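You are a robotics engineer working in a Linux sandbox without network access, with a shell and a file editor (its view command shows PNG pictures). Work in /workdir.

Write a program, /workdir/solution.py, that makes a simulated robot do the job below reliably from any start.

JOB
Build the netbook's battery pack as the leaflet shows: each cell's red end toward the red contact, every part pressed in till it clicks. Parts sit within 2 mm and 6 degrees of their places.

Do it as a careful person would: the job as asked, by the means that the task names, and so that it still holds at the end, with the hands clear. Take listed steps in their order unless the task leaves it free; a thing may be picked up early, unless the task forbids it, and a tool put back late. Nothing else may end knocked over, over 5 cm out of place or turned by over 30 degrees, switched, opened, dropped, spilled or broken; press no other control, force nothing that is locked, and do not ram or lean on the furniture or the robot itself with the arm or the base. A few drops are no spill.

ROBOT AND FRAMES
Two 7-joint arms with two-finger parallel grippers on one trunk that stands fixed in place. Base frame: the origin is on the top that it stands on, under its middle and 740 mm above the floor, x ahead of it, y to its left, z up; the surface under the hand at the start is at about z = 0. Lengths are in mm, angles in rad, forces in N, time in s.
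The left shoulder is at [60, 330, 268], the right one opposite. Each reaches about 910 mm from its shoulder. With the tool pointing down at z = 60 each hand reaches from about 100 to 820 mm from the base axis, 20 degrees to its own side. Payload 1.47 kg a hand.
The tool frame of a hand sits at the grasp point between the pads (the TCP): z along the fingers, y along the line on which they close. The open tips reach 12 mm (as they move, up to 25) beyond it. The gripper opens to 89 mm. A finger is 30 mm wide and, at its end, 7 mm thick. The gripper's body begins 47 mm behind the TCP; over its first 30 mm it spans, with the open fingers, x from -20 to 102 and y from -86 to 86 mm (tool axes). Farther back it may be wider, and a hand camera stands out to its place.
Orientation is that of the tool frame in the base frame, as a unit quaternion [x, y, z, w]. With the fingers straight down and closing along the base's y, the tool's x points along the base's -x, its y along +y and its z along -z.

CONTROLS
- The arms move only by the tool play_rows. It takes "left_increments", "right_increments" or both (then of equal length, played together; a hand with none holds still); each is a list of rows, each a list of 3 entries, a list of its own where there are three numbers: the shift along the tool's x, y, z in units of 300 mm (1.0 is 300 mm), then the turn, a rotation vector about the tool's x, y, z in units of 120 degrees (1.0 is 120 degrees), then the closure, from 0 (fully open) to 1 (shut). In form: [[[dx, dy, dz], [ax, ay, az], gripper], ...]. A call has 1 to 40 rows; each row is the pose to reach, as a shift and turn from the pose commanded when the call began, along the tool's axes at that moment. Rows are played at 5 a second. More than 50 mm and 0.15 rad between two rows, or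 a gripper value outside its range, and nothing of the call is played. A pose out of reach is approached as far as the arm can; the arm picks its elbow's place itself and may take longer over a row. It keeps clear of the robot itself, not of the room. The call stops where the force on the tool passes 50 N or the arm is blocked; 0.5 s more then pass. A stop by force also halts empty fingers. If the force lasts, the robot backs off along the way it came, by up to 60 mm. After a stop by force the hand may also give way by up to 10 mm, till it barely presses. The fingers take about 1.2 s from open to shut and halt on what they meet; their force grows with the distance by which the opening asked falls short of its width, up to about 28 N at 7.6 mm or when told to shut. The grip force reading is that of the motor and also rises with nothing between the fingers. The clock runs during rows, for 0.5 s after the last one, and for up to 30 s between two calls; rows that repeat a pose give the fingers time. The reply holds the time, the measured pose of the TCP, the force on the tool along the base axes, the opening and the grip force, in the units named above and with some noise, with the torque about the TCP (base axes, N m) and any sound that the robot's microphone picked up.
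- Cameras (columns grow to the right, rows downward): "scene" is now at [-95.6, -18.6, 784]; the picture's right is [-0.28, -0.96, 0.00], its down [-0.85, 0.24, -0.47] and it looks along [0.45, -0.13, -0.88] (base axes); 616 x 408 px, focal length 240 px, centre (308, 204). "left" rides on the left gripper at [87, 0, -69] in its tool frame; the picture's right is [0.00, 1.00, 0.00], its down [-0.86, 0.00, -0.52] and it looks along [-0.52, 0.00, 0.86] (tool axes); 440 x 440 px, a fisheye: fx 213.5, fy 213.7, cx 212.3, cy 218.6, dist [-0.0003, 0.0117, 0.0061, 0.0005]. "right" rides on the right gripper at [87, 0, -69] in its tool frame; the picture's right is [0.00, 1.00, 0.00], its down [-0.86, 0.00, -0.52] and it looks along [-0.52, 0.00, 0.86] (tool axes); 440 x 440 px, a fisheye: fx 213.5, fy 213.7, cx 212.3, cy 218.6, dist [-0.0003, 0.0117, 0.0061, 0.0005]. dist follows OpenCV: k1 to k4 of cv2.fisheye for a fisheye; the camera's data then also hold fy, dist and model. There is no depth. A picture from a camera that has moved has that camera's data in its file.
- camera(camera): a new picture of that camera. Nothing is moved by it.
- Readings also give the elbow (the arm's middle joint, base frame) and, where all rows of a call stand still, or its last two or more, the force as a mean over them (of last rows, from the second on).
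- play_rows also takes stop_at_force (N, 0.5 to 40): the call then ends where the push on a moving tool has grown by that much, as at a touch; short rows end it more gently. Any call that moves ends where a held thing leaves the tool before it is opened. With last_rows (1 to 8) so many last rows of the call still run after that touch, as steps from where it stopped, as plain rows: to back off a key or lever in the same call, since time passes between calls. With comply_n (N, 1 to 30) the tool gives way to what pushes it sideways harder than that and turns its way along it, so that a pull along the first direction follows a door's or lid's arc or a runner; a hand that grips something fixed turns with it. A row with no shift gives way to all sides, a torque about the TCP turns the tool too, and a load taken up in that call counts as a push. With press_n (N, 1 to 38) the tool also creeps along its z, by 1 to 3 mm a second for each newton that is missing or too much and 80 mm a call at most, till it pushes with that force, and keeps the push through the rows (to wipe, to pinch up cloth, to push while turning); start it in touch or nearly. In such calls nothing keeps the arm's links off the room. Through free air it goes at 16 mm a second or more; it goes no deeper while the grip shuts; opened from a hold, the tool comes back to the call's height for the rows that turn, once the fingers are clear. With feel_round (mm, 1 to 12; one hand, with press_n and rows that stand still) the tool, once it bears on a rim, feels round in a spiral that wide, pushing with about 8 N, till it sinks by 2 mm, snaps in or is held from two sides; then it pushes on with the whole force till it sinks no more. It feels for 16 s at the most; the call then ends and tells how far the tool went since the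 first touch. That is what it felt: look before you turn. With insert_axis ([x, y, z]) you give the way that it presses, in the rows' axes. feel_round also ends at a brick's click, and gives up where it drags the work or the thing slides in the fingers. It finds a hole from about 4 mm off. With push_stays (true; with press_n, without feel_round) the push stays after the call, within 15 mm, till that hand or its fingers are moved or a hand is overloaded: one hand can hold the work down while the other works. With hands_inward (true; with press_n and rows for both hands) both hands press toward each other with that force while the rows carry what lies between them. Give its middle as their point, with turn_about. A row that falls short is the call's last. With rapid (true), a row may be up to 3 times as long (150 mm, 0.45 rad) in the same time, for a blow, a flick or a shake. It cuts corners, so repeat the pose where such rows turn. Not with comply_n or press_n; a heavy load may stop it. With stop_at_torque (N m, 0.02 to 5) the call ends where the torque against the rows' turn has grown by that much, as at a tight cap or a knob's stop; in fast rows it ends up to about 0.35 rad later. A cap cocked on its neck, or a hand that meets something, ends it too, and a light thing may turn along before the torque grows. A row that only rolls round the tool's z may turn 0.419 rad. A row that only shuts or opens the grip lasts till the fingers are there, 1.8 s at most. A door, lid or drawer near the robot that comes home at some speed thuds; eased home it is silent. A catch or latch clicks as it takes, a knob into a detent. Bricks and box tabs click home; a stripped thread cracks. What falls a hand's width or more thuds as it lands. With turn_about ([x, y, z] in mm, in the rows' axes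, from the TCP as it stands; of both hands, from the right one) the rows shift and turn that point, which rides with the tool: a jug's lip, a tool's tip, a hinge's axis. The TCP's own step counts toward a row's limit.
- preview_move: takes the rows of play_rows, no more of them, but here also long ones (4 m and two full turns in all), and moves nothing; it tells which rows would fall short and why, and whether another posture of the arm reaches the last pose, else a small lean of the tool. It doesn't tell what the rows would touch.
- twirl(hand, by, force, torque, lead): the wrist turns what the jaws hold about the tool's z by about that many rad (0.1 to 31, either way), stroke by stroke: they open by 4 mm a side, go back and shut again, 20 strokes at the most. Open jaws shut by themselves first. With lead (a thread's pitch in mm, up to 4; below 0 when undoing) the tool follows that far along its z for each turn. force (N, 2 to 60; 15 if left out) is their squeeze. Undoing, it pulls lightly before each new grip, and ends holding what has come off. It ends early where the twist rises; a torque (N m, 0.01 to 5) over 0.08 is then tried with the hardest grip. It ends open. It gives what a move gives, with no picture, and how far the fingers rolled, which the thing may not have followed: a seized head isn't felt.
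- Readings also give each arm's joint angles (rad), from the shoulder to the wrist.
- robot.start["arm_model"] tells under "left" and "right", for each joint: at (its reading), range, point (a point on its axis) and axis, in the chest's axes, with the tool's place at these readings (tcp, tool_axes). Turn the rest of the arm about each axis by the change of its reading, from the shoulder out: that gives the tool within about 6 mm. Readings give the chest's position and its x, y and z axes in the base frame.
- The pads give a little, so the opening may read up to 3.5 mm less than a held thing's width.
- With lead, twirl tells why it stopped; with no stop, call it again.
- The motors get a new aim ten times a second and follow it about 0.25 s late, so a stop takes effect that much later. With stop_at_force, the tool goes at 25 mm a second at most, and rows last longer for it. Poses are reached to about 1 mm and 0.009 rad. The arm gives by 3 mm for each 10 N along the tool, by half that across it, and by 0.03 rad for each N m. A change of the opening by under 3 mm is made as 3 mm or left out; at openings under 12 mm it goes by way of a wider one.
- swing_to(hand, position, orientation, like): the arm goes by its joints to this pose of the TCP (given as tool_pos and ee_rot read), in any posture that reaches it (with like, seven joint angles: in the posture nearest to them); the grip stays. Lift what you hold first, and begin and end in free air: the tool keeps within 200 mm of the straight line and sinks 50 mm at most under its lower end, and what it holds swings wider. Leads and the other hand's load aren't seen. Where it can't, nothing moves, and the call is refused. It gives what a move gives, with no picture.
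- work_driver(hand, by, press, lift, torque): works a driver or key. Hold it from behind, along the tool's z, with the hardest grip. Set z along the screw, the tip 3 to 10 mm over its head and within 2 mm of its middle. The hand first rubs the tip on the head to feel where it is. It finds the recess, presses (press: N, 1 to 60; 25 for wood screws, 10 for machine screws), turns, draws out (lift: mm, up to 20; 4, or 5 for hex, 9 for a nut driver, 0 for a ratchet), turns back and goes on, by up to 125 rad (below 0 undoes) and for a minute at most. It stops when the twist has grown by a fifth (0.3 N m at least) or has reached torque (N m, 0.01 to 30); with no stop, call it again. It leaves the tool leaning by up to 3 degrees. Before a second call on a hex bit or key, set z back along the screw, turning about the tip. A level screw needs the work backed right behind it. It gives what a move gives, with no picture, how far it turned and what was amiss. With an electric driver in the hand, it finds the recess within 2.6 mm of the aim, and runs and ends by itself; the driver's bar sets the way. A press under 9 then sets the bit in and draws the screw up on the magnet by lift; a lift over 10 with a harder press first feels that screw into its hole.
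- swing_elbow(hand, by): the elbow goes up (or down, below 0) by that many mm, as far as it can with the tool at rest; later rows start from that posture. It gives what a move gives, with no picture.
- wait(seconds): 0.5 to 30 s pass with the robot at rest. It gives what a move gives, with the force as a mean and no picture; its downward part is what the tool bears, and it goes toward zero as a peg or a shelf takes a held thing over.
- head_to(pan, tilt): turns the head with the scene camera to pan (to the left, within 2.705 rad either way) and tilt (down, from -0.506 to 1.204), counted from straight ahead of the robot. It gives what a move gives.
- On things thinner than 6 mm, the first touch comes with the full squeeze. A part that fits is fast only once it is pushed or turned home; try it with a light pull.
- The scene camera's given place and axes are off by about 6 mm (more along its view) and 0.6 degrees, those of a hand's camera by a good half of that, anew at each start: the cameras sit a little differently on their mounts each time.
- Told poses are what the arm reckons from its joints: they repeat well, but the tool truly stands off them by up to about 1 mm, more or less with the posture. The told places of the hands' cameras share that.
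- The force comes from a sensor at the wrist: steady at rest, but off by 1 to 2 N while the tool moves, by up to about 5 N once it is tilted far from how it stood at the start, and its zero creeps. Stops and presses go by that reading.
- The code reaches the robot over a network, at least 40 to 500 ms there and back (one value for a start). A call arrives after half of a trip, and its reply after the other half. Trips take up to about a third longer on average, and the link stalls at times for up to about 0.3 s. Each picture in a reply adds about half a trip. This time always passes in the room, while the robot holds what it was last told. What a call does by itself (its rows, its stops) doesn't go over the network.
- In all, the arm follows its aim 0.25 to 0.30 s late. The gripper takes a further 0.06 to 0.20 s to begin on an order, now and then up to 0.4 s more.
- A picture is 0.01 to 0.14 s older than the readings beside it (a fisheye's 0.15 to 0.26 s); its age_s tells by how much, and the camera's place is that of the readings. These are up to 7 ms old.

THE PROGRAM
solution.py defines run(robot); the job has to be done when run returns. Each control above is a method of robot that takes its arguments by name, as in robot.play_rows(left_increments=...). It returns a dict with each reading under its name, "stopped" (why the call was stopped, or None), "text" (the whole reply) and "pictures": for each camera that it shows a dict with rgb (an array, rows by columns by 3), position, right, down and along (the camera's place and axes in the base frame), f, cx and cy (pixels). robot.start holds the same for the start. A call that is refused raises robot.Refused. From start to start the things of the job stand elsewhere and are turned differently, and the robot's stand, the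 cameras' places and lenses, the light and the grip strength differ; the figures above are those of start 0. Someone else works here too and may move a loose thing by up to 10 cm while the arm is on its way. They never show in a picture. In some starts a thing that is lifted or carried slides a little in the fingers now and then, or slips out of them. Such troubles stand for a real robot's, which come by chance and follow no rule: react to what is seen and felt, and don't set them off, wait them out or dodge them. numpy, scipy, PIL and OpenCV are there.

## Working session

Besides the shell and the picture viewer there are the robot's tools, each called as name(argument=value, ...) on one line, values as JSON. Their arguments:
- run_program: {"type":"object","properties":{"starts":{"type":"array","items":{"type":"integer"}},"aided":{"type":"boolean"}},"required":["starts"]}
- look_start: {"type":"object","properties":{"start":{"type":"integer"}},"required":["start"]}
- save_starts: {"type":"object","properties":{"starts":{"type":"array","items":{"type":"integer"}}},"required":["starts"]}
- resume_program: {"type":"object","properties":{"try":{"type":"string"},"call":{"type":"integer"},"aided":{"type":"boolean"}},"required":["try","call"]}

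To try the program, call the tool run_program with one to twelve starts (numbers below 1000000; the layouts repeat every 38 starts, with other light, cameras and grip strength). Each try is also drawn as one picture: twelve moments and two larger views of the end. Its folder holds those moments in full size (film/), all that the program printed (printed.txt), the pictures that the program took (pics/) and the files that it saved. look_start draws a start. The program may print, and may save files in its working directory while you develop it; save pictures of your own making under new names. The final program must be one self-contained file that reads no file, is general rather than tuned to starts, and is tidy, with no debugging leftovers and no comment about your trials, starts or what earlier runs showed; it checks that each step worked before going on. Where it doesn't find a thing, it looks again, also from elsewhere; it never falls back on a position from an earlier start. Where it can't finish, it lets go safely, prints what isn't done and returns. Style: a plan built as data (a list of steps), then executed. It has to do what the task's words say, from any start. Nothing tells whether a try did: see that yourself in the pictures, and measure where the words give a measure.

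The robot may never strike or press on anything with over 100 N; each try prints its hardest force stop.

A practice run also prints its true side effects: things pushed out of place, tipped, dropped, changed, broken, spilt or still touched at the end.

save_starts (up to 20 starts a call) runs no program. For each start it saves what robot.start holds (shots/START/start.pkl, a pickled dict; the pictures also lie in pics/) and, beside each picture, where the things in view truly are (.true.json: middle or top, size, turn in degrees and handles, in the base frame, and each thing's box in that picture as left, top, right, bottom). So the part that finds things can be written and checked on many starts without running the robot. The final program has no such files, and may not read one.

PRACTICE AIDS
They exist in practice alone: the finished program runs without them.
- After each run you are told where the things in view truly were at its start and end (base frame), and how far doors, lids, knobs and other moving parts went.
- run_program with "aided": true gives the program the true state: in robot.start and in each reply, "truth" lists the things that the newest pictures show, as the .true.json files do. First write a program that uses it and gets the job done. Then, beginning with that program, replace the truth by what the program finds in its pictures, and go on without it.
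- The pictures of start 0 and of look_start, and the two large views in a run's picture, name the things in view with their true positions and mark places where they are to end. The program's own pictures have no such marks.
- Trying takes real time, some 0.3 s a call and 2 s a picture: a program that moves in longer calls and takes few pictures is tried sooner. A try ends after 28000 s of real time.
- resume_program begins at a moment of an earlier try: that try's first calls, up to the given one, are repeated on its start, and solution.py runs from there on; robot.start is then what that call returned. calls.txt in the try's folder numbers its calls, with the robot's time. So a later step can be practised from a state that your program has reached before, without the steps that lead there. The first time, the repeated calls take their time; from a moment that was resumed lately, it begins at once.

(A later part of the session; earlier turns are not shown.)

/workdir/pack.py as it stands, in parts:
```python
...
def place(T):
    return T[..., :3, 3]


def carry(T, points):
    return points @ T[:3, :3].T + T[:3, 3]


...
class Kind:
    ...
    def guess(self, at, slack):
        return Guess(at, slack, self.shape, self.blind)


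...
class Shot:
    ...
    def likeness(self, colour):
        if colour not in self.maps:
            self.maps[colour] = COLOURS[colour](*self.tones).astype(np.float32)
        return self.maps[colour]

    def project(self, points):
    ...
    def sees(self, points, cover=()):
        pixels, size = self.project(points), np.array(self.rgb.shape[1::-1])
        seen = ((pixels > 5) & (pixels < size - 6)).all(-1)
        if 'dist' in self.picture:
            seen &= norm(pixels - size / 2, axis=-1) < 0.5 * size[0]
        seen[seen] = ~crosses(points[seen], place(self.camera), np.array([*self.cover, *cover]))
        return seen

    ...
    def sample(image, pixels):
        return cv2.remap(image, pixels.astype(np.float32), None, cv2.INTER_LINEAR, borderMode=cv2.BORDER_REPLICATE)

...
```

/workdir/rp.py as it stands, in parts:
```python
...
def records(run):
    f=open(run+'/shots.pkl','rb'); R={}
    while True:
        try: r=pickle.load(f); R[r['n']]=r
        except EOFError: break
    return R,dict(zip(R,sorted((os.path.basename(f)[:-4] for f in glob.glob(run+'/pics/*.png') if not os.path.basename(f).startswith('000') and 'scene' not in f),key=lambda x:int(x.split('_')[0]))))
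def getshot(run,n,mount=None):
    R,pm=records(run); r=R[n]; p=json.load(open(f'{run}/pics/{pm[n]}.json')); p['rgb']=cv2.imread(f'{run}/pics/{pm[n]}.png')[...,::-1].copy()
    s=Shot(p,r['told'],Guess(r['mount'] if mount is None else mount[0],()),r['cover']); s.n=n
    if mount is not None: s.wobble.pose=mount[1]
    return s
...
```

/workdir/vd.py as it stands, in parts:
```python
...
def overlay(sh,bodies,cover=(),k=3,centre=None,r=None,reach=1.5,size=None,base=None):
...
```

```bash
cd /workdir; cat devrun.py; cat rp.py; cat build.sh; cat ed.py; cat mos.py; cat off.py; cat tp.py; cat tr.py
```

```text
"dev harness: logs to log.txt, saves overlays and state for resuming"
import sys,os,time,traceback,pickle,glob; sys.path.insert(0,'/workdir')
import pack
from pack import *
from vd import overlay
NAMES={LID:'battery lid',CELL:'lithium cell',CONNECTOR:'blade connector',LINK:'link contact',RED:'red contact',BLACK:'black contact',CIRCUIT:'protection board'}
KINDS={k.name:k for k in NAMES}
class G: n=0; t=0; truth={}; b=None; ov=0; f=None; step=''; chaos=None; drops=0; most=0
def L(*a):
    if G.f is None: G.f=open('log.txt','a')
    print(f'#{G.n} {G.t:.0f}s',*a,file=G.f,flush=True)
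def r(v,d=1): return np.round(np.asarray(v,float),d).tolist()
class Rec:
    def __init__(s,robot): s._r=robot; s.start=robot.start; s.Refused=robot.Refused
    def __getattr__(s,n):
        f=getattr(s._r,n)
        def g(**k):
            try: rep=f(**k)
            except s.Refused as e: L('REFUSED',n,e,r(k.get('position',0)),r(k.get('like',0),2)); raise
            G.n+=1; G.t=rep.get('time_s',G.t)
            if n=='camera' and rep.get('truth'): G.truth=rep['truth']
            ex=[l for l in rep['text'].split('\n') if 'heard' in l]
            if n=='play_rows':
                h='left' if 'left_increments' in k else 'right'; rows=k[h+'_increments']
                L(f"   rows {h[0]} n{len(rows)} d{r(np.array(rows[-1][0])*300)} a{r(np.array(rows[-1][1])*120)} feel {k.get('stop_at_force') or k.get('feel_round') and 'ROUND'} -> {r(rep[h+'_tool_pos'])} F{r(rep[h+'_ft_force'])} w{rep[h+'_width']}",(rep['stopped'] or '')[:60],*ex)
            elif n=='swing_to':
                h=k['hand']; L(f"   swing {h[0]} {r(k['position'],0)} q{r(k['like'])} dq{abs(np.array(rep[h+'_joint angles'])-k['like']).max():.2f} w{rep[h+'_width']}",rep['stopped'] or '',*ex)
            elif ex or rep['stopped']: L('  ',n,rep['stopped'],*ex)
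            if n=='swing_to' and G.chaos and G.b and not rep['stopped']:
                arm=G.b.arms[k['hand']=='right']
                if arm.load and G.drops<G.most and G.rng.random()<G.chaos.get(arm.load.kind.name,G.chaos['*']) and rep[arm.side+'_tool_pos'][2]<200:
                    G.drops+=1; d=G.rng.normal(size=3)*(6,10,0); arm.read(rep); d=(d@arm.pose[:3,:3]/300).tolist(); L('CHAOS drop',arm.load.kind.name)
                    play=s.__getattr__('play_rows'); key=arm.side+'_increments'
                    play(**{key:[[d,[0,0,0],1.]]}); play(**{key:[[[0,0,0],[0,0,0],max(0,1-(arm.width+14)/89)]]*3}); rep=play(**{key:[[[0,0,0],[0,0,0],1.]]})
            return rep
        return g
def true_of(kind,at):
    T=G.truth; T=T['things'] if isinstance(T,dict) and 'things' in T else T
    c=[t for t in T if t['name']==NAMES[kind]]
    if not c: return ''
    t=min(c,key=lambda t:norm(np.array(t['centre'])-place(at)))
    return f"err{r(place(at)-t['centre'])} true yaw{t['yaw']} tilt{t['tilt']}"
def desc(T): return f"{r(place(T))} x{r(T[:3,0],2)} z{r(T[:3,2],2)}"
_adjust=pack.adjust
def adjust(bodies,shots,cover,reaches=(5,3,1.5,1,1),lenses=()):
    _adjust(bodies,shots,cover,reaches,lenses)
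    who=sys._getframe(1).f_code.co_name
    if who not in('fit','calibrate','find_leaflet') and reaches[-1]<=1:
        b=bodies[0]; kind=[k for k in NAMES if k.shape is b.shape]
        L(f"  {who} sup",[r(support(b,[s],cover),2) for s in shots],'moved',r(offset(np.eye(4),inv(b.prior)@b.pose)*[1,1,1,57,57,57]),true_of(kind[0],b.pose) if kind else '',
          *[f"body{r(offset(x.prior,x.pose)*[1,1,1,57,57,57])}" for x in bodies[1:]],*[f"lens{r(offset(np.eye(4),x.pose)*[1,1,1,57,57,57])}" for x in lenses])
        show(who,shots,bodies,cover)
def show(who,shots,bodies,cover):
    b=bodies[0]; size=max(norm(p,axis=1).max() for ps in b.shape.values() for p in ps); ims=[]
    for s in shots:
        d=norm(place(s.camera-b.pose)); ims.append(overlay(s,bodies,cover,centre=place(b.pose),r=float(min(215*(size+25)/d,220)),size=400))
    cv2.imwrite(f'ov{G.n:04d}_{who}.jpg',np.hstack(ims)[...,::-1])
pack.adjust=adjust
_orient=pack.orient
def orient(kind,at,shots,cover):
    o=_orient(kind,at,shots,cover)
    if kind.mark and sys._getframe(1).f_code.co_name!='fit': L('  orient','kept' if o[0] is at else 'FLIPPED',r(o[1],2))
    return o
pack.orient=orient
_find=pack.find
def find(kind,shots,bench,region,known,count=1,starts=(),seats=()):
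    pickle.dump(dict(kind=kind.name,shots=[s.n for s in shots],board=bench.board,shell=bench.shell,leaflet=bench.leaflet,things=[(t.kind.name,t.pose,t.seated,t in known) for t in bench.things],
        mounts={s.n:(s.mount.pose,s.wobble.pose) for s in shots},region=region,count=count,starts=starts,seats=seats,truth=G.truth),open(f'find{G.n}_{kind.name[:3]}.pkl','wb'))
    t0=time.process_time(); f=_find(kind,shots,bench,region,known,count,starts,seats)
    for sc,t in f: L(f'  find {kind.name} {sc:.2f}',desc(t.pose),true_of(kind,t.pose),f'{time.process_time()-t0:.0f}s')
    if len(shots)<4 and f: show('find',shots,[Guess(f[0][1].pose,(),kind.shape,kind.blind)],bench.clutter([t for t in bench.things if t not in known]))
    if not f: L('  find',kind.name,'none')
    return f
pack.find=find
_sag=pack.sag
def sag(at,shot):
    v=_sag(at,shot); L(f'  sag {v:.2f} bottom dir {np.degrees(np.arctan2(*(-np.sign(v)*at[1::-1,2]))):.0f} eye',r(carry(inv(at),place(shot.camera)),0)); return v
pack.sag=sag
_shoot=Rig.shoot
def shoot(self,arm):
    s=_shoot(self,arm); s.n=G.n
    pickle.dump(dict(n=G.n,side=arm.side,told=s.told,cover=s.cover,mount=s.mount.pose,held=[(a.load.kind.name,a.pose@a.held) for a in self.arms if a.load]),open('shots.pkl','ab')); return s
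Rig.shoot=shoot
def wrap(name):
    f=getattr(Builder,name)
    def g(self,*a,**k):
        extra=''
        if name=='close_on': extra=f'w{a[2].width} gap{a[2].gap} cost{a[2].cost:.1f} tool {desc(a[2].tool)}'
        L(name,*[x.side for x in a if isinstance(x,Arm)],extra); t0=time.process_time()
        try: return f(self,*a,**k)
        except Setback as e: L('SETBACK',name,e); raise
    setattr(Builder,name,g)
for n,f in list(vars(Builder).items()):
    if callable(f) and n not in('placings','gauge','handier','can_seat','can_pass','sits','choose','whim') and not n.startswith('_'): wrap(n)
_carry=pack.advance
def advance(builder,steps,failures):
    G.b=builder; L('=====',steps[0].name,f'cpu {time.process_time():.0f}')
    st=dict(n=G.n,step=len(PLAN)-len(steps),board=builder.bench.board,shell=builder.bench.shell,leaflet=builder.bench.leaflet,things=[(t.kind.name,t.pose,t.seated,t.doubtful) for t in builder.bench.things],setbacks=builder.setbacks,
            mounts=[(a.mount.pose,a.mount.prior) for a in builder.arms],start=G.start,arms=[(a.pose,a.joints,a.width) for a in builder.arms],hold=[(a.load and a.load.kind.name,a.held,a.load and a.load.doubtful,a.asked) for a in builder.arms])
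    pickle.dump(st,open(f'state{G.n}.pkl','wb'))
    return _carry(builder,steps,failures)
pack.advance=advance
def main(robot,resume=None,upto=None,chaos=None,most=6):
    G.chaos,G.most,G.rng=chaos,most,np.random.default_rng(int(robot.start['pictures']['scene']['rgb'].sum()))
    rec=Rec(robot); G.start=robot.start
    if upto: del PLAN[upto:]
    if resume:
        st=pickle.load(open(resume,'rb')); G.n=st['n']; G.start=rec.start=st['start']; now=robot.start; del PLAN[:st['step']]
        def find_bench(self):
            B=self.bench; B.board,B.shell,B.leaflet=st['board'],st['shell'],st['leaflet']; B.things=[Thing(KINDS[n],*p) for n,*p in st['things']]; self.setbacks=st.get('setbacks',0)
            for a,(m,p),(l,h,g,k) in zip(self.arms,st['mounts'],st['hold']):
                a.mount.pose,a.mount.prior=m,p; a.read(now); a.load=l and Thing(KINDS[l],np.eye(4),False,bool(g)); a.held,a.asked=h,k
        Builder.find_bench=find_bench
    G.start={k:v for k,v in G.start.items()}
    try: pack.run(rec)
    except Exception: traceback.print_exc(); L(traceback.format_exc())
    L('end',f'cpu {time.process_time():.0f}')
"exact offline replay of find: python3 rp.py run:call[:kind] ...  -> /tmp/a.png"
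from lg import *
import sys,time,functools
KINDS={k.name:k for k in (LID,CELL,CONNECTOR,LINK,RED,BLACK,CIRCUIT)}
NAMES={LID:'battery lid',CELL:'lithium cell',CONNECTOR:'blade connector',LINK:'link contact',RED:'red contact',BLACK:'black contact',CIRCUIT:'protection board'}
@functools.cache
def records(run):
    f=open(run+'/shots.pkl','rb'); R={}
    while True:
        try: r=pickle.load(f); R[r['n']]=r
        except EOFError: break
    return R,dict(zip(R,sorted((os.path.basename(f)[:-4] for f in glob.glob(run+'/pics/*.png') if not os.path.basename(f).startswith('000') and 'scene' not in f),key=lambda x:int(x.split('_')[0]))))
def getshot(run,n,mount=None):
    R,pm=records(run); r=R[n]; p=json.load(open(f'{run}/pics/{pm[n]}.json')); p['rgb']=cv2.imread(f'{run}/pics/{pm[n]}.png')[...,::-1].copy()
    s=Shot(p,r['told'],Guess(r['mount'] if mount is None else mount[0],()),r['cover']); s.n=n
    if mount is not None: s.wobble.pose=mount[1]
    return s
def case(f):
    run=os.path.dirname(f); d=pickle.load(open(f,'rb')); B=Bench(); B.board,B.shell,B.leaflet=d['board'],d['shell'],d['leaflet']
    B.things=[Thing(KINDS[n],p,s) for n,p,s,k in d['things']]; known=[t for t,x in zip(B.things,d['things']) if x[3]]; kind=KINDS[d['kind']]
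    S=[getshot(run,n,d['mounts'][n]) for n in d['shots']]; T=d['truth']; T=T['things'] if isinstance(T,dict) and 'things' in T else T
    return (kind,S,B,d['region'],known,d['count'],d['starts'],d['seats']),[t for t in T if t['name']==NAMES[kind]]
def err(t,T): return min((place(t.pose)-x['centre'] for x in T),key=norm,default=np.full(3,np.nan))
if __name__=='__main__':
    ims=[]
    for a in sys.argv[1:]:
        run,n,*k=a.split(':'); args,T=case(glob.glob(f"runs/{run.replace('_','_start')}/find{n}_{''.join(k)}*.pkl")[0]); kind,S,B=args[:3]; t0=time.time()
        f=find(*args); print(a,f'{time.time()-t0:.1f}s','true',[(x['centre'],x['yaw'],x['tilt']) for x in T][:2])
        for sc,t in f: print(f'   {sc:.2f}',place(t.pose),'x',t.pose[:3,0],'z',t.pose[:3,2],'err',err(t,T))
        c=np.array(eval(os.environ['AT']),float) if 'AT' in os.environ else place(f[0][1].pose) if f else place(args[6][0])
        V=sorted(S,key=lambda s:norm(place(s.camera)-c))[:2]
        ims+=[overlay(s,[kind.guess(t.pose,()) for _,t in f],B.clutter([t for t in B.things if t not in args[4]]),centre=c,r=float(os.environ.get('R',80)),size=400) for s in V]
    ims+=[0*ims[0]]*(-len(ims)%4 if len(ims)>4 else 0)
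    cv2.imwrite('/tmp/a.png',np.vstack([np.hstack(ims[i:i+4]) for i in range(0,len(ims),4)])[...,::-1])
#!/bin/bash
cd /workdir && python3 - <<'P'
import glob
open('pack.py','w').write('\n\n'.join(open(f).read().rstrip('\n')+'\n' for f in sorted(glob.glob('src/*.py'))))
P
def sub(f,a,b):
    f=[x for x in __import__('glob').glob('src/*.py')+__import__('glob').glob('*.py') if x.startswith(('src/'+f,f))][0]
    s=open(f).read(); assert s.count(a)>=1,(f,a); open(f,'w').write(s.replace(a,b,1))
import cv2,glob,sys,numpy as np
fs=[f for p in sys.argv[2:] for f in sorted(glob.glob(p))]; tiles=[]
for f in fs:
    im=cv2.imread(f)
    for i in range(0,im.shape[1],im.shape[0]):
        t=cv2.resize(im[:,i:i+im.shape[0]],(400,400)); cv2.putText(t,'/'.join(f.split('/')[-2:])[:-4].replace('start',''),(3,14),0,.45,(255,255,255),1); tiles.append(t)
n=int(sys.argv[1]); tiles+=[np.zeros_like(tiles[0])]*(-len(tiles)%n)
cv2.imwrite('/tmp/a.png',np.vstack([np.hstack(tiles[i:i+n]) for i in range(0,len(tiles),n)]))
"offline: builder on a kinematic robot from a saved state"
import pickle,numpy as np,time
from pack import *
from fake import Fake
np.set_printoptions(suppress=True,linewidth=200,precision=2)
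KINDS={k.name:k for k in (LID,CELL,CONNECTOR,LINK,RED,BLACK,CIRCUIT)}
def load(f,arms=None):
    st=pickle.load(open(f,'rb')); fk=Fake(0); fk.start=st['start']; fk.A={n:Arm(n,fk.start,None) for n in('left','right')}
    b=Builder(fk); B=b.bench; B.board,B.shell,B.leaflet=st['board'],st['shell'],st['leaflet']; B.things=[Thing(KINDS[n],*p) for n,*p in st['things']]
    for a,(m,p),(l,h,g,k),(T,j,w) in zip(b.arms,st['mounts'],st['hold'],arms or st['arms']):
        a.mount.pose,a.mount.prior=m,p; a.load=l and Thing(KINDS[l],np.eye(4)); a.held,a.grasped,a.asked=h,g,k
        for x in (a,fk.A[a.side]): x.joints=np.array(j); x.pose=a.tcp(x.joints) if T is None else T; x.width=w
    return b
"poses of all things from truth (approximate)"
from off import *
from summ import truth
K={'battery lid':LID,'lithium cell':CELL,'blade connector':CONNECTOR,'link contact':LINK,'red contact':RED,'black contact':BLACK,'protection board':CIRCUIT}
def builder(s):
    fk=Fake(s); b=Builder(fk); B=b.bench; TT=truth(s); c=[t for t in TT if t['name'].startswith('green')][0]['centre']
    B.board=pose((c[0],c[1],0)); B.shell=B.board@NEST_MIDDLE
    l=[t for t in TT if 'leaflet' in t['name']][0]; B.leaflet=pose((*l['centre'][:2],0))@spin(Z,l['yaw']+90)@pose((-92.5,0,0))
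    for t in TT:
        if t['name'] not in K: continue
        k=K[t['name']]; c=np.array(t['centre'],float); yaw=t['yaw']+(90 if k in(LINK,RED,BLACK) else 0)
        T=pose(c)@spin(Z,yaw)@(spin(X,t['tilt']) if k.thin else np.eye(4)); g=B.ground(c)
        flat=abs(c[2]-g-min(k.size)/2)<1.1 and (t['tilt']==90 or not k.thin)
        if flat: T[2,3]=g+min(k.size)/2
        th=Thing(k,T); th.odd=not flat; B.things.append(th)
    return b
"test helper: a Builder on the live robot from a saved state"
import sys; sys.path.insert(0,'/workdir')
import devrun,pickle
from devrun import *
def live(robot,f):
    rec=Rec(robot); st=pickle.load(open(f,'rb')); now=robot.start; rec.start=st['start']; b=Builder(rec); G.n=st['n']
    B=b.bench; B.board,B.shell,B.leaflet=st['board'],st['shell'],st['leaflet']; B.things=[Thing(KINDS[n],*p) for n,*p in st['things']]
    for a,(m,p),(l,h,g,k) in zip(b.arms,st['mounts'],st['hold']):
        a.mount.pose,a.mount.prior=m,p; a.read(now); a.load=l and Thing(KINDS[l],np.eye(4)); a.held,a.asked=h,k
    return b
def rows(arm,target,n,**k):
    by=offset(arm.pose,target); st=[inv(arm.pose)@moved(arm.pose,by*(i+1)/n) for i in range(n)]
    R=[[(place(s)/300).tolist(),(turn_of(s)/radians(120)).tolist(),float(np.clip(1-arm.asked/OPEN,0,1))] for s in st]
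    return arm.call('play_rows',**{arm.side+'_increments':R},**k)
```

```bash
cd /workdir/runs/031_start124; grep -v "^#[0-9]* [0-9]*s    " log.txt | sed -n 1,110p | cut -c1-220
```

```text
#0 0s find_bench 
#0 0s ===== protection board cpu 0
#0 0s take_stock 
#48 93s   find lid 0.84 [390.4, -94.8, 19.6] x[0.0, -1.0, -0.0] z[-0.0, -0.0, 1.0] err[0.4, 0.2, 0.6] true yaw-90.0 tilt0 4s
#48 93s   find cell 0.85 [299.6, -289.0, 26.2] x[0.0, -1.0, 0.01] z[-0.0, 0.01, 1.0] err[0.6, 1.0, 0.2] true yaw-90.0 tilt4 13s
#48 93s   find cell 0.85 [374.8, -289.5, 25.9] x[0.01, -1.0, 0.01] z[-0.0, 0.01, 1.0] err[0.8, 0.5, -0.1] true yaw-90.0 tilt4 13s
#48 93s   find cell 0.82 [166.8, -325.8, 21.3] x[0.11, -0.99, -0.0] z[0.0, -0.0, 1.0] err[-0.2, 1.2, 0.3] true yaw-83.0 tilt11 13s
#48 93s   find cell 0.80 [425.6, -356.2, 21.4] x[1.0, -0.07, -0.01] z[0.01, -0.0, 1.0] err[-0.4, -0.2, 0.4] true yaw-4.0 tilt11 13s
#48 93s   find cell 0.77 [187.2, -204.9, 20.7] x[0.42, -0.91, -0.01] z[0.0, -0.01, 1.0] err[-0.8, 0.1, -0.3] true yaw-65.0 tilt11 13s
#48 93s   find cell 0.74 [344.9, -405.9, 21.2] x[0.08, 1.0, -0.0] z[0.0, 0.0, 1.0] err[-0.1, -0.9, 0.2] true yaw86.0 tilt11 13s
#48 93s   find blade connector 0.52 [200.1, 188.7, 15.7] x[0.06, 1.0, 0.0] z[1.0, -0.06, -0.0] err[0.1, -0.3, 0.7] true yaw86.0 tilt90 7s
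#48 93s   find yellow contact 0.57 [420.3, 52.9, 15.1] x[0.98, 0.21, 0.0] z[0.21, -0.98, -0.0] err[0.3, -0.1, 0.1] true yaw-61.0 tilt90 17s
#48 93s   find yellow contact 0.34 [415.0, 302.1, 9.5] x[1.0, -0.01, -0.0] z[0.0, -0.0, 1.0] err[0.0, 1.1, -0.5] true yaw88.0 tilt180 17s
#48 93s   find red contact 0.68 [350.0, 247.3, 14.9] x[0.97, 0.24, -0.0] z[0.24, -0.97, 0.0] err[0.0, 0.3, -0.1] true yaw103.0 tilt90 8s
#48 93s   find black contact 0.75 [291.0, 65.0, 14.9] x[-0.86, 0.5, -0.01] z[0.5, 0.86, 0.0] err[-0.0, 0.0, -0.1] true yaw-118.0 tilt90 11s
#48 93s   find protection board 0.57 [282.8, 286.5, 15.2] x[-0.35, 0.91, -0.22] z[0.93, 0.35, -0.07] err[-0.2, -0.5, 0.2] true yaw111.0 tilt94 30s
#48 93s locate left 
#54 131s   find protection board 0.64 [283.1, 286.6, 15.0] x[-0.35, 0.91, -0.21] z[0.94, 0.35, -0.07] err[0.1, -0.4, -0.0] true yaw111.0 tilt94 1s
#54 131s pick left 
#54 131s   orient kept 0.0
#58 139s   pick sup [0.68, 0.76, 0.82] moved [0.1, 0.1, -0.1, -0.2, 0.1, -0.0] err[-0.0, -0.3, 0.1] true yaw111.0 tilt94 lens[-0.1, -0.1, -0.1, 0.0, -0.0, -0.0] lens[-0.3, 0.0, 0.1, -0.0, -0.0, -0.0]
#58 139s close_on left w19.0 gap5 cost2.6 tool [-45.6, 25.2, 0.0] x[0.97, 0.26, 0.0] z[0.26, -0.97, 0.0]
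#63 147s ===== protection board cpu 112
#63 147s inspect left 
#63 147s present left 
#69 162s   orient kept 0.0
#69 162s SETBACK inspect the plug of the protection board is not to be seen
#69 162s back_off 
#69 162s ===== protection board cpu 114
#69 162s inspect left 
#71 167s present left 
#76 176s   orient kept 0.0
#76 176s SETBACK inspect the plug of the protection board is not to be seen
#76 176s back_off 
#78 182s ===== protection board cpu 116
#78 182s inspect left 
#78 182s present left 
#83 192s   orient kept 0.0
#83 192s SETBACK inspect the plug of the protection board is not to be seen
#83 192s back_off 
#85 197s ===== protection board cpu 118
#85 197s lay_down left 
#89 208s ===== protection board cpu 119
#89 208s locate right 
#96 222s   find protection board 0.71 [179.0, -34.4, 15.4] x[0.0, 1.0, -0.0] z[1.0, -0.0, 0.02] err[-0.0, 0.6, 0.4] true yaw90.0 tilt90 1s
#96 222s pick right 
#96 222s   orient kept 0.0
#100 231s   pick sup [0.64, 0.75, 0.8] moved [-0.1, -0.2, 0.4, -0.7, -0.1, -0.0] err[0.4, 0.5, 0.2] true yaw90.0 tilt90 lens[-0.1, -0.2, -0.2, 0.0, 0.0, -0.0] lens[-0.2, 0.1, -0.1, -0.0, -0.0, 0.0]
#100 231s close_on right w19.0 gap5 cost2.6 tool [45.0, 24.4, 0.0] x[1.0, 0.0, 0.0] z[0.0, -1.0, 0.0]
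#104 239s ===== protection board cpu 123
#104 239s inspect right 
#104 239s present right 
#105 242s SETBACK present the protection board slipped out of the right hand
#105 242s SETBACK inspect the protection board slipped out of the right hand
#105 242s back_off 
#105 242s ===== protection board cpu 124
#105 242s locate right 
#111 252s   find protection board 0.64 [202.0, -14.0, 15.3] x[0.05, 1.0, 0.0] z[1.0, -0.05, 0.0] err[0.0, 1.0, 0.3] true yaw87.0 tilt90 1s
#111 252s pick right 
#111 252s   orient kept 0.0
#116 260s   pick sup [0.82, 0.52, 0.83] moved [-0.2, -0.1, -0.1, -0.1, -0.2, -0.1] err[-0.1, 0.8, 0.2] true yaw87.0 tilt90 lens[-0.1, -0.1, -0.0, 0.0, -0.0, 0.0] lens[-0.0, 0.1, -0.0, -0.0, -0.0, 0.0]
#116 260s close_on right w19.0 gap5 cost2.8 tool [-24.0, 24.4, 0.0] x[1.0, 0.0, 0.0] z[0.0, -1.0, 0.0]
#120 268s ===== protection board cpu 127
#120 268s inspect right 
#120 268s present right 
#124 275s   orient kept 1.01
#124 275s ===== protection board cpu 128
#124 275s hand_over right 
#125 278s present right 
#132 286s   gauge sup [0.57, 0.27] moved [-0.0, 0.3, -0.1, 0.1, -0.5, 0.2] err[0.4, 0.3, 0.5] true yaw90.0 tilt45 lens[0.1, -0.0, 0.1, 0.0, 0.0, -0.0] lens[0.9, 0.2, -0.2, -0.0, 0.0, 0.0]
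#132 286s   gauge sup [0.56, 0.26] moved [0.0, 0.2, -0.1, 0.0, -0.5, 0.2] err[0.5, 0.3, 0.4] true yaw90.0 tilt45 lens[0.1, -0.1, 0.1, 0.0, 0.0, -0.0] lens[0.8, 0.2, -0.2, -0.0, 0.0, 0.0]
#132 286s   orient FLIPPED 1.04
#132 286s SETBACK hand_over the protection board has to be turned round
#132 286s back_off 
#132 286s ===== protection board cpu 129
#132 286s hand_over right 
#133 290s present right 
#140 298s   gauge sup [0.0, 0.29] moved [-0.5, -2.6, 0.0, -0.3, -0.1, 0.2] err[-2.0, 0.5, 1.9] true yaw90.0 tilt45 lens[-0.0, -0.0, 0.0, 0.0, -0.0, 0.0] lens[-0.2, -0.0, -0.0, -0.0, -0.0, -0.0]
#140 298s   gauge sup [0.0, 0.24] moved [-0.1, -0.8, -0.0, -0.1, -0.1, 0.1] err[-0.7, 0.2, 0.6] true yaw90.0 tilt45 lens[-0.0, -0.0, 0.0, 0.0, -0.0, 0.0] lens[-1.7, -0.2, -0.2, 0.0, -0.1, -0.0]
#140 298s   orient kept 0.86
#141 300s close_on left w7.0 gap5.0 cost1.5 tool [-10.0, 0.0, 26.6] x[1.0, 0.0, 0.0] z[0.0, 0.0, -1.0]
#147 309s ===== protection board cpu 130
#147 309s insert left 
#156 323s   gauge sup [0.19, 0.09] moved [-0.6, -2.8, -0.1, 0.7, -0.5, -0.7] err[-2.2, 1.1, 0.0] true yaw90.0 tilt1 body[0.4, 0.0, 0.0, -0.0, 0.0, -0.0] lens[-0.1, -0.2, 0.1, 0.0, 0.0, 0.0] lens[0.2, -0.1, -0.1, 0.0, 0.1
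#156 323s   gauge sup [0.19, 0.09] moved [-0.1, -2.9, -0.1, 0.7, -0.8, -0.7] err[-2.2, 0.6, 0.0] true yaw90.0 tilt1 body[0.4, 0.0, 0.0, -0.0, 0.0, -0.0] lens[-0.1, -0.2, 0.1, 0.0, 0.0, 0.0] lens[0.2, -0.0, -0.1, 0.0, 0.1
#156 323s   orient FLIPPED 1.02
#156 323s SETBACK insert the protection board has to be turned round
#156 323s back_off 
#156 323s ===== protection board cpu 132
#156 323s insert left 
#164 339s   gauge sup [0.13, 0.52] moved [-0.0, -0.7, 0.0, 0.4, 0.7, -0.7] err[0.5, 0.7, -0.1] true yaw-90.0 tilt1 body[0.3, 0.1, 0.0, -0.0, -0.0, 0.0] lens[-0.3, -0.1, 0.5, 0.0, -0.1, -0.0] lens[0.1, 0.0, -0.0, 0.0, 0.0
#164 339s   gauge sup [0.13, 0.52] moved [-0.1, -0.7, -0.0, 1.5, 0.5, -0.5] err[0.5, 0.8, -0.1] true yaw-90.0 tilt1 body[0.2, 0.1, 0.0, -0.0, -0.0, 0.0] lens[-0.3, -0.1, 0.5, 0.0, -0.1, -0.0] lens[0.1, 0.0, -0.1, 0.0, 0.
#164 339s   orient kept 0.0
#169 348s press left 
#171 351s ===== blade connector cpu 134
#171 351s locate right 
#180 375s   find blade connector 0.57 [199.8, 188.9, 15.7] x[0.07, 1.0, 0.0] z[1.0, -0.07, 0.0] err[-0.2, -0.1, 0.7] true yaw86.0 tilt90 2s
#180 375s pick right 
#184 382s   pick sup [0.45, 0.72, 0.67] moved [-0.0, 0.1, -0.1, -0.2, 0.0, 0.1] err[-0.3, -0.1, 0.8] true yaw86.0 tilt90 lens[-0.1, -0.2, -0.0, 0.0, -0.0, -0.0] lens[0.1, 0.1, -0.0, -0.0, 0.0, -0.0]
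#184 382s close_on right w34.0 gap5 cost5.3 tool [0.0, 21.6, -15.0] x[0.0, 0.0, 1.0] z[0.0, -1.0, 0.0]
#188 390s ===== blade connector cpu 146
#188 390s hand_over right 
#188 390s present right 
#197 406s   gauge sup [0.6, 0.24] moved [-0.0, -4.8, -1.9, 0.4, 0.2, 0.2] err[0.2, -0.1, -0.6] true yaw90.0 tilt52 lens[-0.1, 0.0, -0.1, -0.0, -0.0, 0.0] lens[-0.2, -0.5, -0.1, 0.0, -0.0, 0.0]
#197 406s   orient kept 0.67
#198 408s close_on left w7.0 gap5.0 cost1.3 tool [0.0, 0.0, 27.6] x[-1.0, 0.0, 0.0] z[0.0, 0.0, -1.0]
#205 419s ===== blade connector cpu 147
#205 419s insert left 
#214 436s   gauge sup [0.68, 0.39] moved [0.2, 0.6, 1.3, 0.3, 0.4, -0.3] err[0.6, 0.7, 0.7] true yaw90.0 tilt3 body[0.2, -0.0, 0.0, -0.0, 0.0, 0.0] lens[0.3, -0.1, 0.1, 0.0, 0.1, 0.0] lens[-0.1, 0.0, 0.1, -0.0, -0.0, -0.
#214 436s   gauge sup [0.68, 0.35] moved [0.4, 0.6, 0.5, 0.4, 2.3, -0.2] err[0.6, 0.9, 0.0] true yaw90.0 tilt3 body[0.2, -0.0, 0.0, -0.0, 0.0, 0.0] lens[0.3, -0.2, 0.0, 0.0, 0.1, 0.0] lens[-0.1, 0.0, 0.0, -0.0, -0.0, -0.
```

```bash
cd /workdir; cat vd.py; cat lg.py; cat fake.py
```

```text
"vision dev helpers"
from pack import *
import glob,pickle

CAMERA = frame(Y, (-0.52, 0, 0.86), (87, 0, -69))
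np.set_printoptions(suppress=True,linewidth=200,precision=2)
def toldcam(p):
    M=np.array([p['right'],p['down'],p['along']],float).T; u,_,v=np.linalg.svd(M); T=pose(p['position']); T[:3,:3]=u@v; return T
def mk(d,bytool=True):
    mounts={s:Guess(np.eye(4),(2.5,2.5,6,.35,.35,.35)) for s in('left','right')}; shots=[]
    for s in d['shots']:
        sh=Shot(s['picture'],s['pose']@CAMERA if bytool else toldcam(s['picture']),mounts[s['side']],s['cover']); sh.tag=s['tag']; sh.side=s['side']; sh.raw=s; shots.append(sh)
    return mounts,shots
def overlay(sh,bodies,cover=(),k=3,centre=None,r=None,reach=1.5,size=None,base=None):
    if centre is None: o=np.zeros(2); W=sh.rgb.shape[1]*k; H=sh.rgb.shape[0]*k
    else:
        c=sh.project(np.array(centre,float)); o=c-r; k=size/(2*r); W=H=size
    M=np.array([[k,0,-o[0]*k],[0,k,-o[1]*k]],float)
    src=np.clip(sh.rgb*1.2,0,255).astype(np.uint8) if base is None else np.dstack([np.uint8(255*sh.likeness(base))]*3)
    im=cv2.warpAffine(src,M,(W,H),flags=cv2.INTER_CUBIC)
    for b,col in ((b,c) for b in bodies for c in b.shape):
        P,N=sh.outline(b,col,cover)
        if len(P)<3: continue
        miss,clear,grain=sh.edges(col,P,N,reach)
        for p,q,c in zip((sh.project(P)-o)*k,(sh.project(P+N*miss[:,None])-o)*k,clear):
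            if c>.3: cv2.line(im,tuple(np.int32(p*16)),tuple(np.int32(q*16)),(255,0,255),1,cv2.LINE_AA,4)
            cv2.circle(im,tuple(np.int32(p*16)),12,(0,255,255) if c>.3 else (255,60,0),-1,cv2.LINE_AA,4)
    return im
"run folder helpers: picmap (log call number -> picture name), widths, laststate"
from s1 import *
import re,os
def picmap(run):
    ps=sorted((os.path.basename(f)[:-4] for f in glob.glob(run+'/pics/*.png') if not os.path.basename(f).startswith('000')),key=lambda x:int(x.split('_')[0]))
    cs=[int(l.split()[0]) for l in open(run+'/calls.txt') if l.rstrip().endswith('camera')]
    return dict(zip(cs,ps))
def widths(run):
    w={'l':88.9,'r':88.9}; out={0:dict(w)}
    for l in open(run+'/log.txt'):
        m=re.match(r'#(\d+) \d+s +(rows|swing) ([lr]) .* w([\d.]+)',l)
        if m: w[m[3]]=float(m[4]); out[int(m[1])]=dict(w)
    return lambda n,side: out[max([k for k in out if k<=n])][side[0]]
def states(run): return sorted(glob.glob(run+'/state*.pkl'),key=lambda f:int(re.findall(r'state(\d+)',f)[0]))
def state(run,n=None): return pickle.load(open(states(run)[2] if n is None else [f for f in states(run) if int(re.findall(r'state(\d+)',f)[0])<=n][-1],'rb'))
"kinematic stand-in for the robot"
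import pickle,numpy as np
from pack import *
CAMERA = frame(Y, (-0.52, 0, 0.86), (87, 0, -69))
class Fake:
    class Refused(Exception): pass
    def __init__(s,k):
        s.start=pickle.load(open(f'/workdir/shots/{k}/start.pkl','rb')); s.A={n:Arm(n,s.start,None) for n in('left','right')}; s.t=0
    def rep(s,**k):
        r=dict(stopped=None,text='',time_s=s.t,pictures={},**k)
        for n,a in s.A.items():
            r[n+'_tool_pos']=place(a.pose); r[n+'_ee_rot']=Rotation.from_matrix(a.pose[:3,:3]).as_quat(); r[n+'_joint angles']=a.joints
            r[n+'_ft_force']=r[n+'_wrist_torque']=np.zeros(3); r[n+'_width']=a.width
        return r
    def swing_to(s,hand,position,orientation,like):
        a=s.A[hand]; s.t+=1+2*abs(a.joints-like).max(); a.joints=np.array(like); a.pose=pose(position,Rotation.from_quat(orientation).as_rotvec()); return s.rep()
    def wait(s,seconds): s.t+=seconds; return s.rep()
    def play_rows(s,**k):
        for n,a in s.A.items():
            rows=k.get(n+'_increments')
            if rows:
                a.pose=a.pose@pose(np.array(rows[-1][0])*300,np.array(rows[-1][1])*radians(120)); a.width=89*(1-rows[-1][2]); j=a.solve(a.pose,a.joints)
                if np.isnan(j).any(): print('FAKE: rows out of reach')
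                else: a.joints=j
                s.t+=.5+.2*len(rows)
        return s.rep()
    def camera(s,camera):
        C=s.A[camera].pose@CAMERA; p=dict(s.start['pictures'][camera]); p.update(position=place(C),right=C[:3,0],down=C[:3,1],along=C[:3,2])
        return dict(stopped=None,text='',pictures={camera:p})
```

```bash
cd /workdir; export OMP_NUM_THREADS=1 OPENBLAS_NUM_THREADS=1; cat > i1.py <<'E'
from rp import *
run='runs/031_start124'; R,pm=records(run); ims=[]
for n in (69,76,83,124,130,132,138,140):
    if n not in R: print('no',n,[k for k in R if abs(k-n)<4]); continue
    s=getshot(run,n); at=R[n]['held'][0][1]
    print(n,R[n]['side'],'eye',carry(inv(at),place(s.camera)))
    m=CIRCUIT.mark
    for way in [at,*at@m.flips]:
        out=[]
        for pts in (m.points,m.foil):
            P=carry(way,pts); seen=s.sees(P,[*(way@b for b in m.screen)])
            out.append((int(seen.sum()),np.round(s.sample(s.likeness('light'),s.project(P)[None])[0].mean(),2)))
        print('   ',out)
    ims.append(overlay(s,[CIRCUIT.guess(at,())],(),centre=place(at),r=110,size=400))
ims+=[0*ims[0]]*(-len(ims)%4)
cv2.imwrite('/tmp/a.png',np.vstack([np.hstack(ims[i:i+4]) for i in range(0,len(ims),4)])[...,::-1])
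E
python3 i1.py
```

```text
69 right eye [ 13.97 -38.01 154.64]
    [(9, np.float32(4.56)), (9, np.float32(3.6))]
    [(0, np.float32(3.18)), (0, np.float32(3.45))]
    [(0, np.float32(4.84)), (0, np.float32(3.63))]
    [(9, np.float32(3.81)), (9, np.float32(3.43))]
76 right eye [ 14.24 -38.34 154.88]
    [(9, np.float32(4.53)), (9, np.float32(3.57))]
    [(0, np.float32(3.17)), (0, np.float32(3.55))]
    [(0, np.float32(4.86)), (0, np.float32(3.62))]
    [(9, np.float32(3.91)), (9, np.float32(3.53))]
83 right eye [ 14.23 -37.6  154.68]
    [(9, np.float32(4.57)), (9, np.float32(3.62))]
    [(0, np.float32(3.19)), (0, np.float32(3.56))]
    [(0, np.float32(4.81)), (0, np.float32(3.64))]
    [(9, np.float32(3.77)), (9, np.float32(3.53))]
124 left eye [-65.78 -84.12  82.73]
    [(9, np.float32(4.63)), (9, np.float32(3.24))]
    [(0, np.float32(3.18)), (0, np.float32(3.25))]
    [(0, np.float32(4.02)), (0, np.float32(3.24))]
    [(9, np.float32(3.6)), (9, np.float32(3.22))]
130 right eye [59.31 91.92  2.15]
    [(0, np.float32(4.03)), (0, np.float32(4.02))]
    [(9, np.float32(4.22)), (9, np.float32(2.76))]
    [(9, np.float32(4.02)), (9, np.float32(4.02))]
    [(0, np.float32(3.99)), (0, np.float32(2.88))]
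132 left eye [-74.97   3.77 126.83]
    [(0, np.float32(4.74)), (0, np.float32(3.65))]
    [(9, np.float32(4.14)), (0, np.float32(3.85))]
    [(9, np.float32(4.33)), (9, np.float32(3.87))]
    [(0, np.float32(4.24)), (0, np.float32(3.87))]
138 right eye [-59.59 -91.53   1.62]
    [(9, np.float32(4.23)), (9, np.float32(2.97))]
    [(0, np.float32(4.03)), (0, np.float32(4.02))]
    [(0, np.float32(4.0)), (0, np.float32(3.12))]
    [(9, np.float32(4.03)), (9, np.float32(4.02))]
140 left eye [ 74.29  -3.04 126.63]
    [(9, np.float32(3.95)), (0, np.float32(3.84))]
    [(0, np.float32(4.84)), (0, np.float32(3.54))]
    [(0, np.float32(4.16)), (0, np.float32(3.85))]
    [(9, np.float32(4.53)), (9, np.float32(3.7))]
```

View /tmp/a.png

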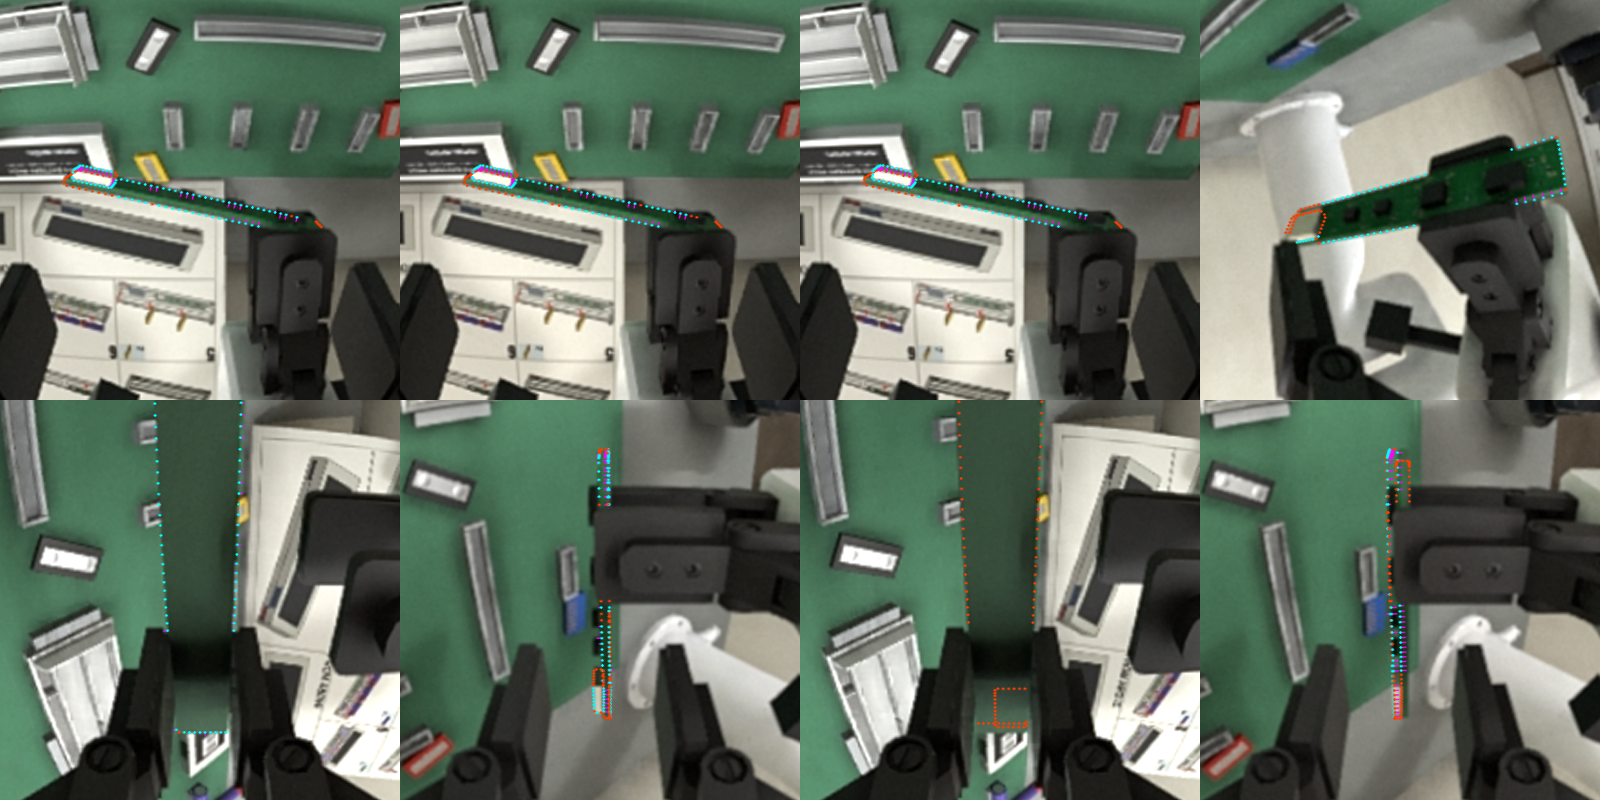

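```bash
cd /workdir/runs; for r in 031_*; do echo "== $r $(grep -c . $r/log.txt) $(tail -1 $r/log.txt)"; grep -E "SETBACK|CHAOS|REFUSED" $r/log.txt | awk '{k=$0; sub(/^#[0-9]+ [0-9]+s SETBACK [a-z_]+ /,"",k); if (k!=p) print; p=k}' | cut -c1-130 | head -24; done
```

```text
== 031_start114 1055 #971 1600s end cpu 341
#101 202s SETBACK nudge the left hand cannot get there
#319 605s CHAOS drop black contact
#322 608s SETBACK lay_down the black contact slipped out of the left hand
#365 669s CHAOS drop black contact
#368 673s SETBACK insert the black contact slipped out of the right hand
#471 833s SETBACK close_on the fingers met something beside the red contact
#580 990s CHAOS drop yellow contact
#583 994s SETBACK present the yellow contact slipped out of the left hand
== 031_start115 741 #697 1094s end cpu 275
== 031_start122 895 #815 1348s end cpu 283
#147 278s CHAOS drop blade connector
#150 282s SETBACK insert the blade connector slipped out of the right hand
#211 374s SETBACK close_on the fingers met something beside the black contact
#232 410s CHAOS drop black contact
#235 414s SETBACK present the black contact slipped out of the left hand
#315 543s SETBACK hand_over the right hand cannot get there
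#369 632s CHAOS drop yellow contact
#372 636s SETBACK present the yellow contact slipped out of the left hand
== 031_start124 976 #872 1643s end cpu 322
#69 162s SETBACK inspect the plug of the protection board is not to be seen
#105 242s SETBACK present the protection board slipped out of the right hand
#132 286s SETBACK hand_over the protection board has to be turned round
#387 767s SETBACK hand_over the right hand cannot get there
#405 802s CHAOS drop yellow contact
#408 806s SETBACK insert the yellow contact slipped out of the right hand
#450 881s SETBACK hand_over the right hand cannot get there
#645 1250s CHAOS drop cell
#648 1255s SETBACK insert the cell slipped out of the right hand
== 031_start130 792 #732 1335s end cpu 273
#125 264s SETBACK close_on the fingers met something beside the blade connector
#436 816s SETBACK hand_over the right hand cannot get there
#438 823s REFUSED swing_to it found no way there; nothing moved [83.6, -333.2, 714.2] [0.02, -1.2, -0.01, 1.5, -0.0, 1.8, 0.01]
== 031_start132 769 #718 1252s end cpu 272
#64 144s REFUSED swing_to it found no way there; nothing moved [361.2, -209.2, 104.0] [1.57, 0.5, -0.6, 2.02, 1.76, 0.55, -0.44]
#64 144s REFUSED swing_to it found no way there; nothing moved [361.2, -209.2, 174.0] [1.58, 0.34, -0.6, 2.04, 1.48, 0.5, -0.21]
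== 031_start138 932 #870 1625s end cpu 332
#309 586s SETBACK present the yellow contact slipped out of the left hand
#323 612s SETBACK nudge the fingers cannot get at the yellow contact
#343 656s SETBACK close_on the fingers missed the yellow contact
#417 815s SETBACK present the yellow contact slipped out of the right hand
#661 1260s SETBACK insert the cell slipped out of the right hand
== 031_start146 1195 #1312 2874s end cpu 970
#67 155s SETBACK present the hands find no place to meet
#386 702s CHAOS drop yellow contact
#389 706s SETBACK insert the yellow contact slipped out of the right hand
#407 740s SETBACK locate the yellow contact is no longer where it was
== 031_start148 1642 #1591 3286s end cpu 733
#150 318s CHAOS drop blade connector
#153 323s SETBACK present the blade connector slipped out of the right hand
#170 361s SETBACK pick the blade connector has been moved
#254 505s SETBACK present the black contact slipped out of the left hand
#382 724s SETBACK insert the red contact slipped out of the right hand
#822 1500s SETBACK hand_over the right hand cannot get there
#969 1806s CHAOS drop cell
#972 1811s SETBACK insert the cell slipped out of the left hand
#1102 2062s SETBACK insert the cell slipped out of the right hand
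#1115 2094s SETBACK pick the right hand cannot get there
#1126 2127s SETBACK pick the left hand cannot get there
#1176 2253s SETBACK nudge the right hand cannot get there
#1198 2320s SETBACK pick the left hand cannot get there
#1248 2446s SETBACK pick the right hand cannot get there
#1267 2498s SETBACK pick the left hand cannot get there
#1315 2614s SETBACK pick the right hand cannot get there
#1335 2669s SETBACK nudge the left hand cannot get there
#1384 2785s SETBACK pick the right hand cannot get there
#1403 2836s SETBACK pick the left hand cannot get there
#1452 2947s SETBACK pick the right hand cannot get there
#1471 3002s SETBACK pick the left hand cannot get there
#1520 3115s SETBACK nudge the right hand cannot get there
#1541 3165s SETBACK pick the left hand cannot get there
#1590 3281s SETBACK pick the right hand cannot get there
== 031_start149 871 #797 1286s end cpu 297
#84 166s REFUSED swing_to it found no way there; nothing moved [257.5, -19.9, 148.4] [1.01, -0.23, 0.0, 2.53, -0.0, 0.84, 2.57]
#275 467s SETBACK close_on the fingers missed the red contact
#294 498s SETBACK hand_over the right hand cannot get there
#549 917s SETBACK insert the left hand cannot get there
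```

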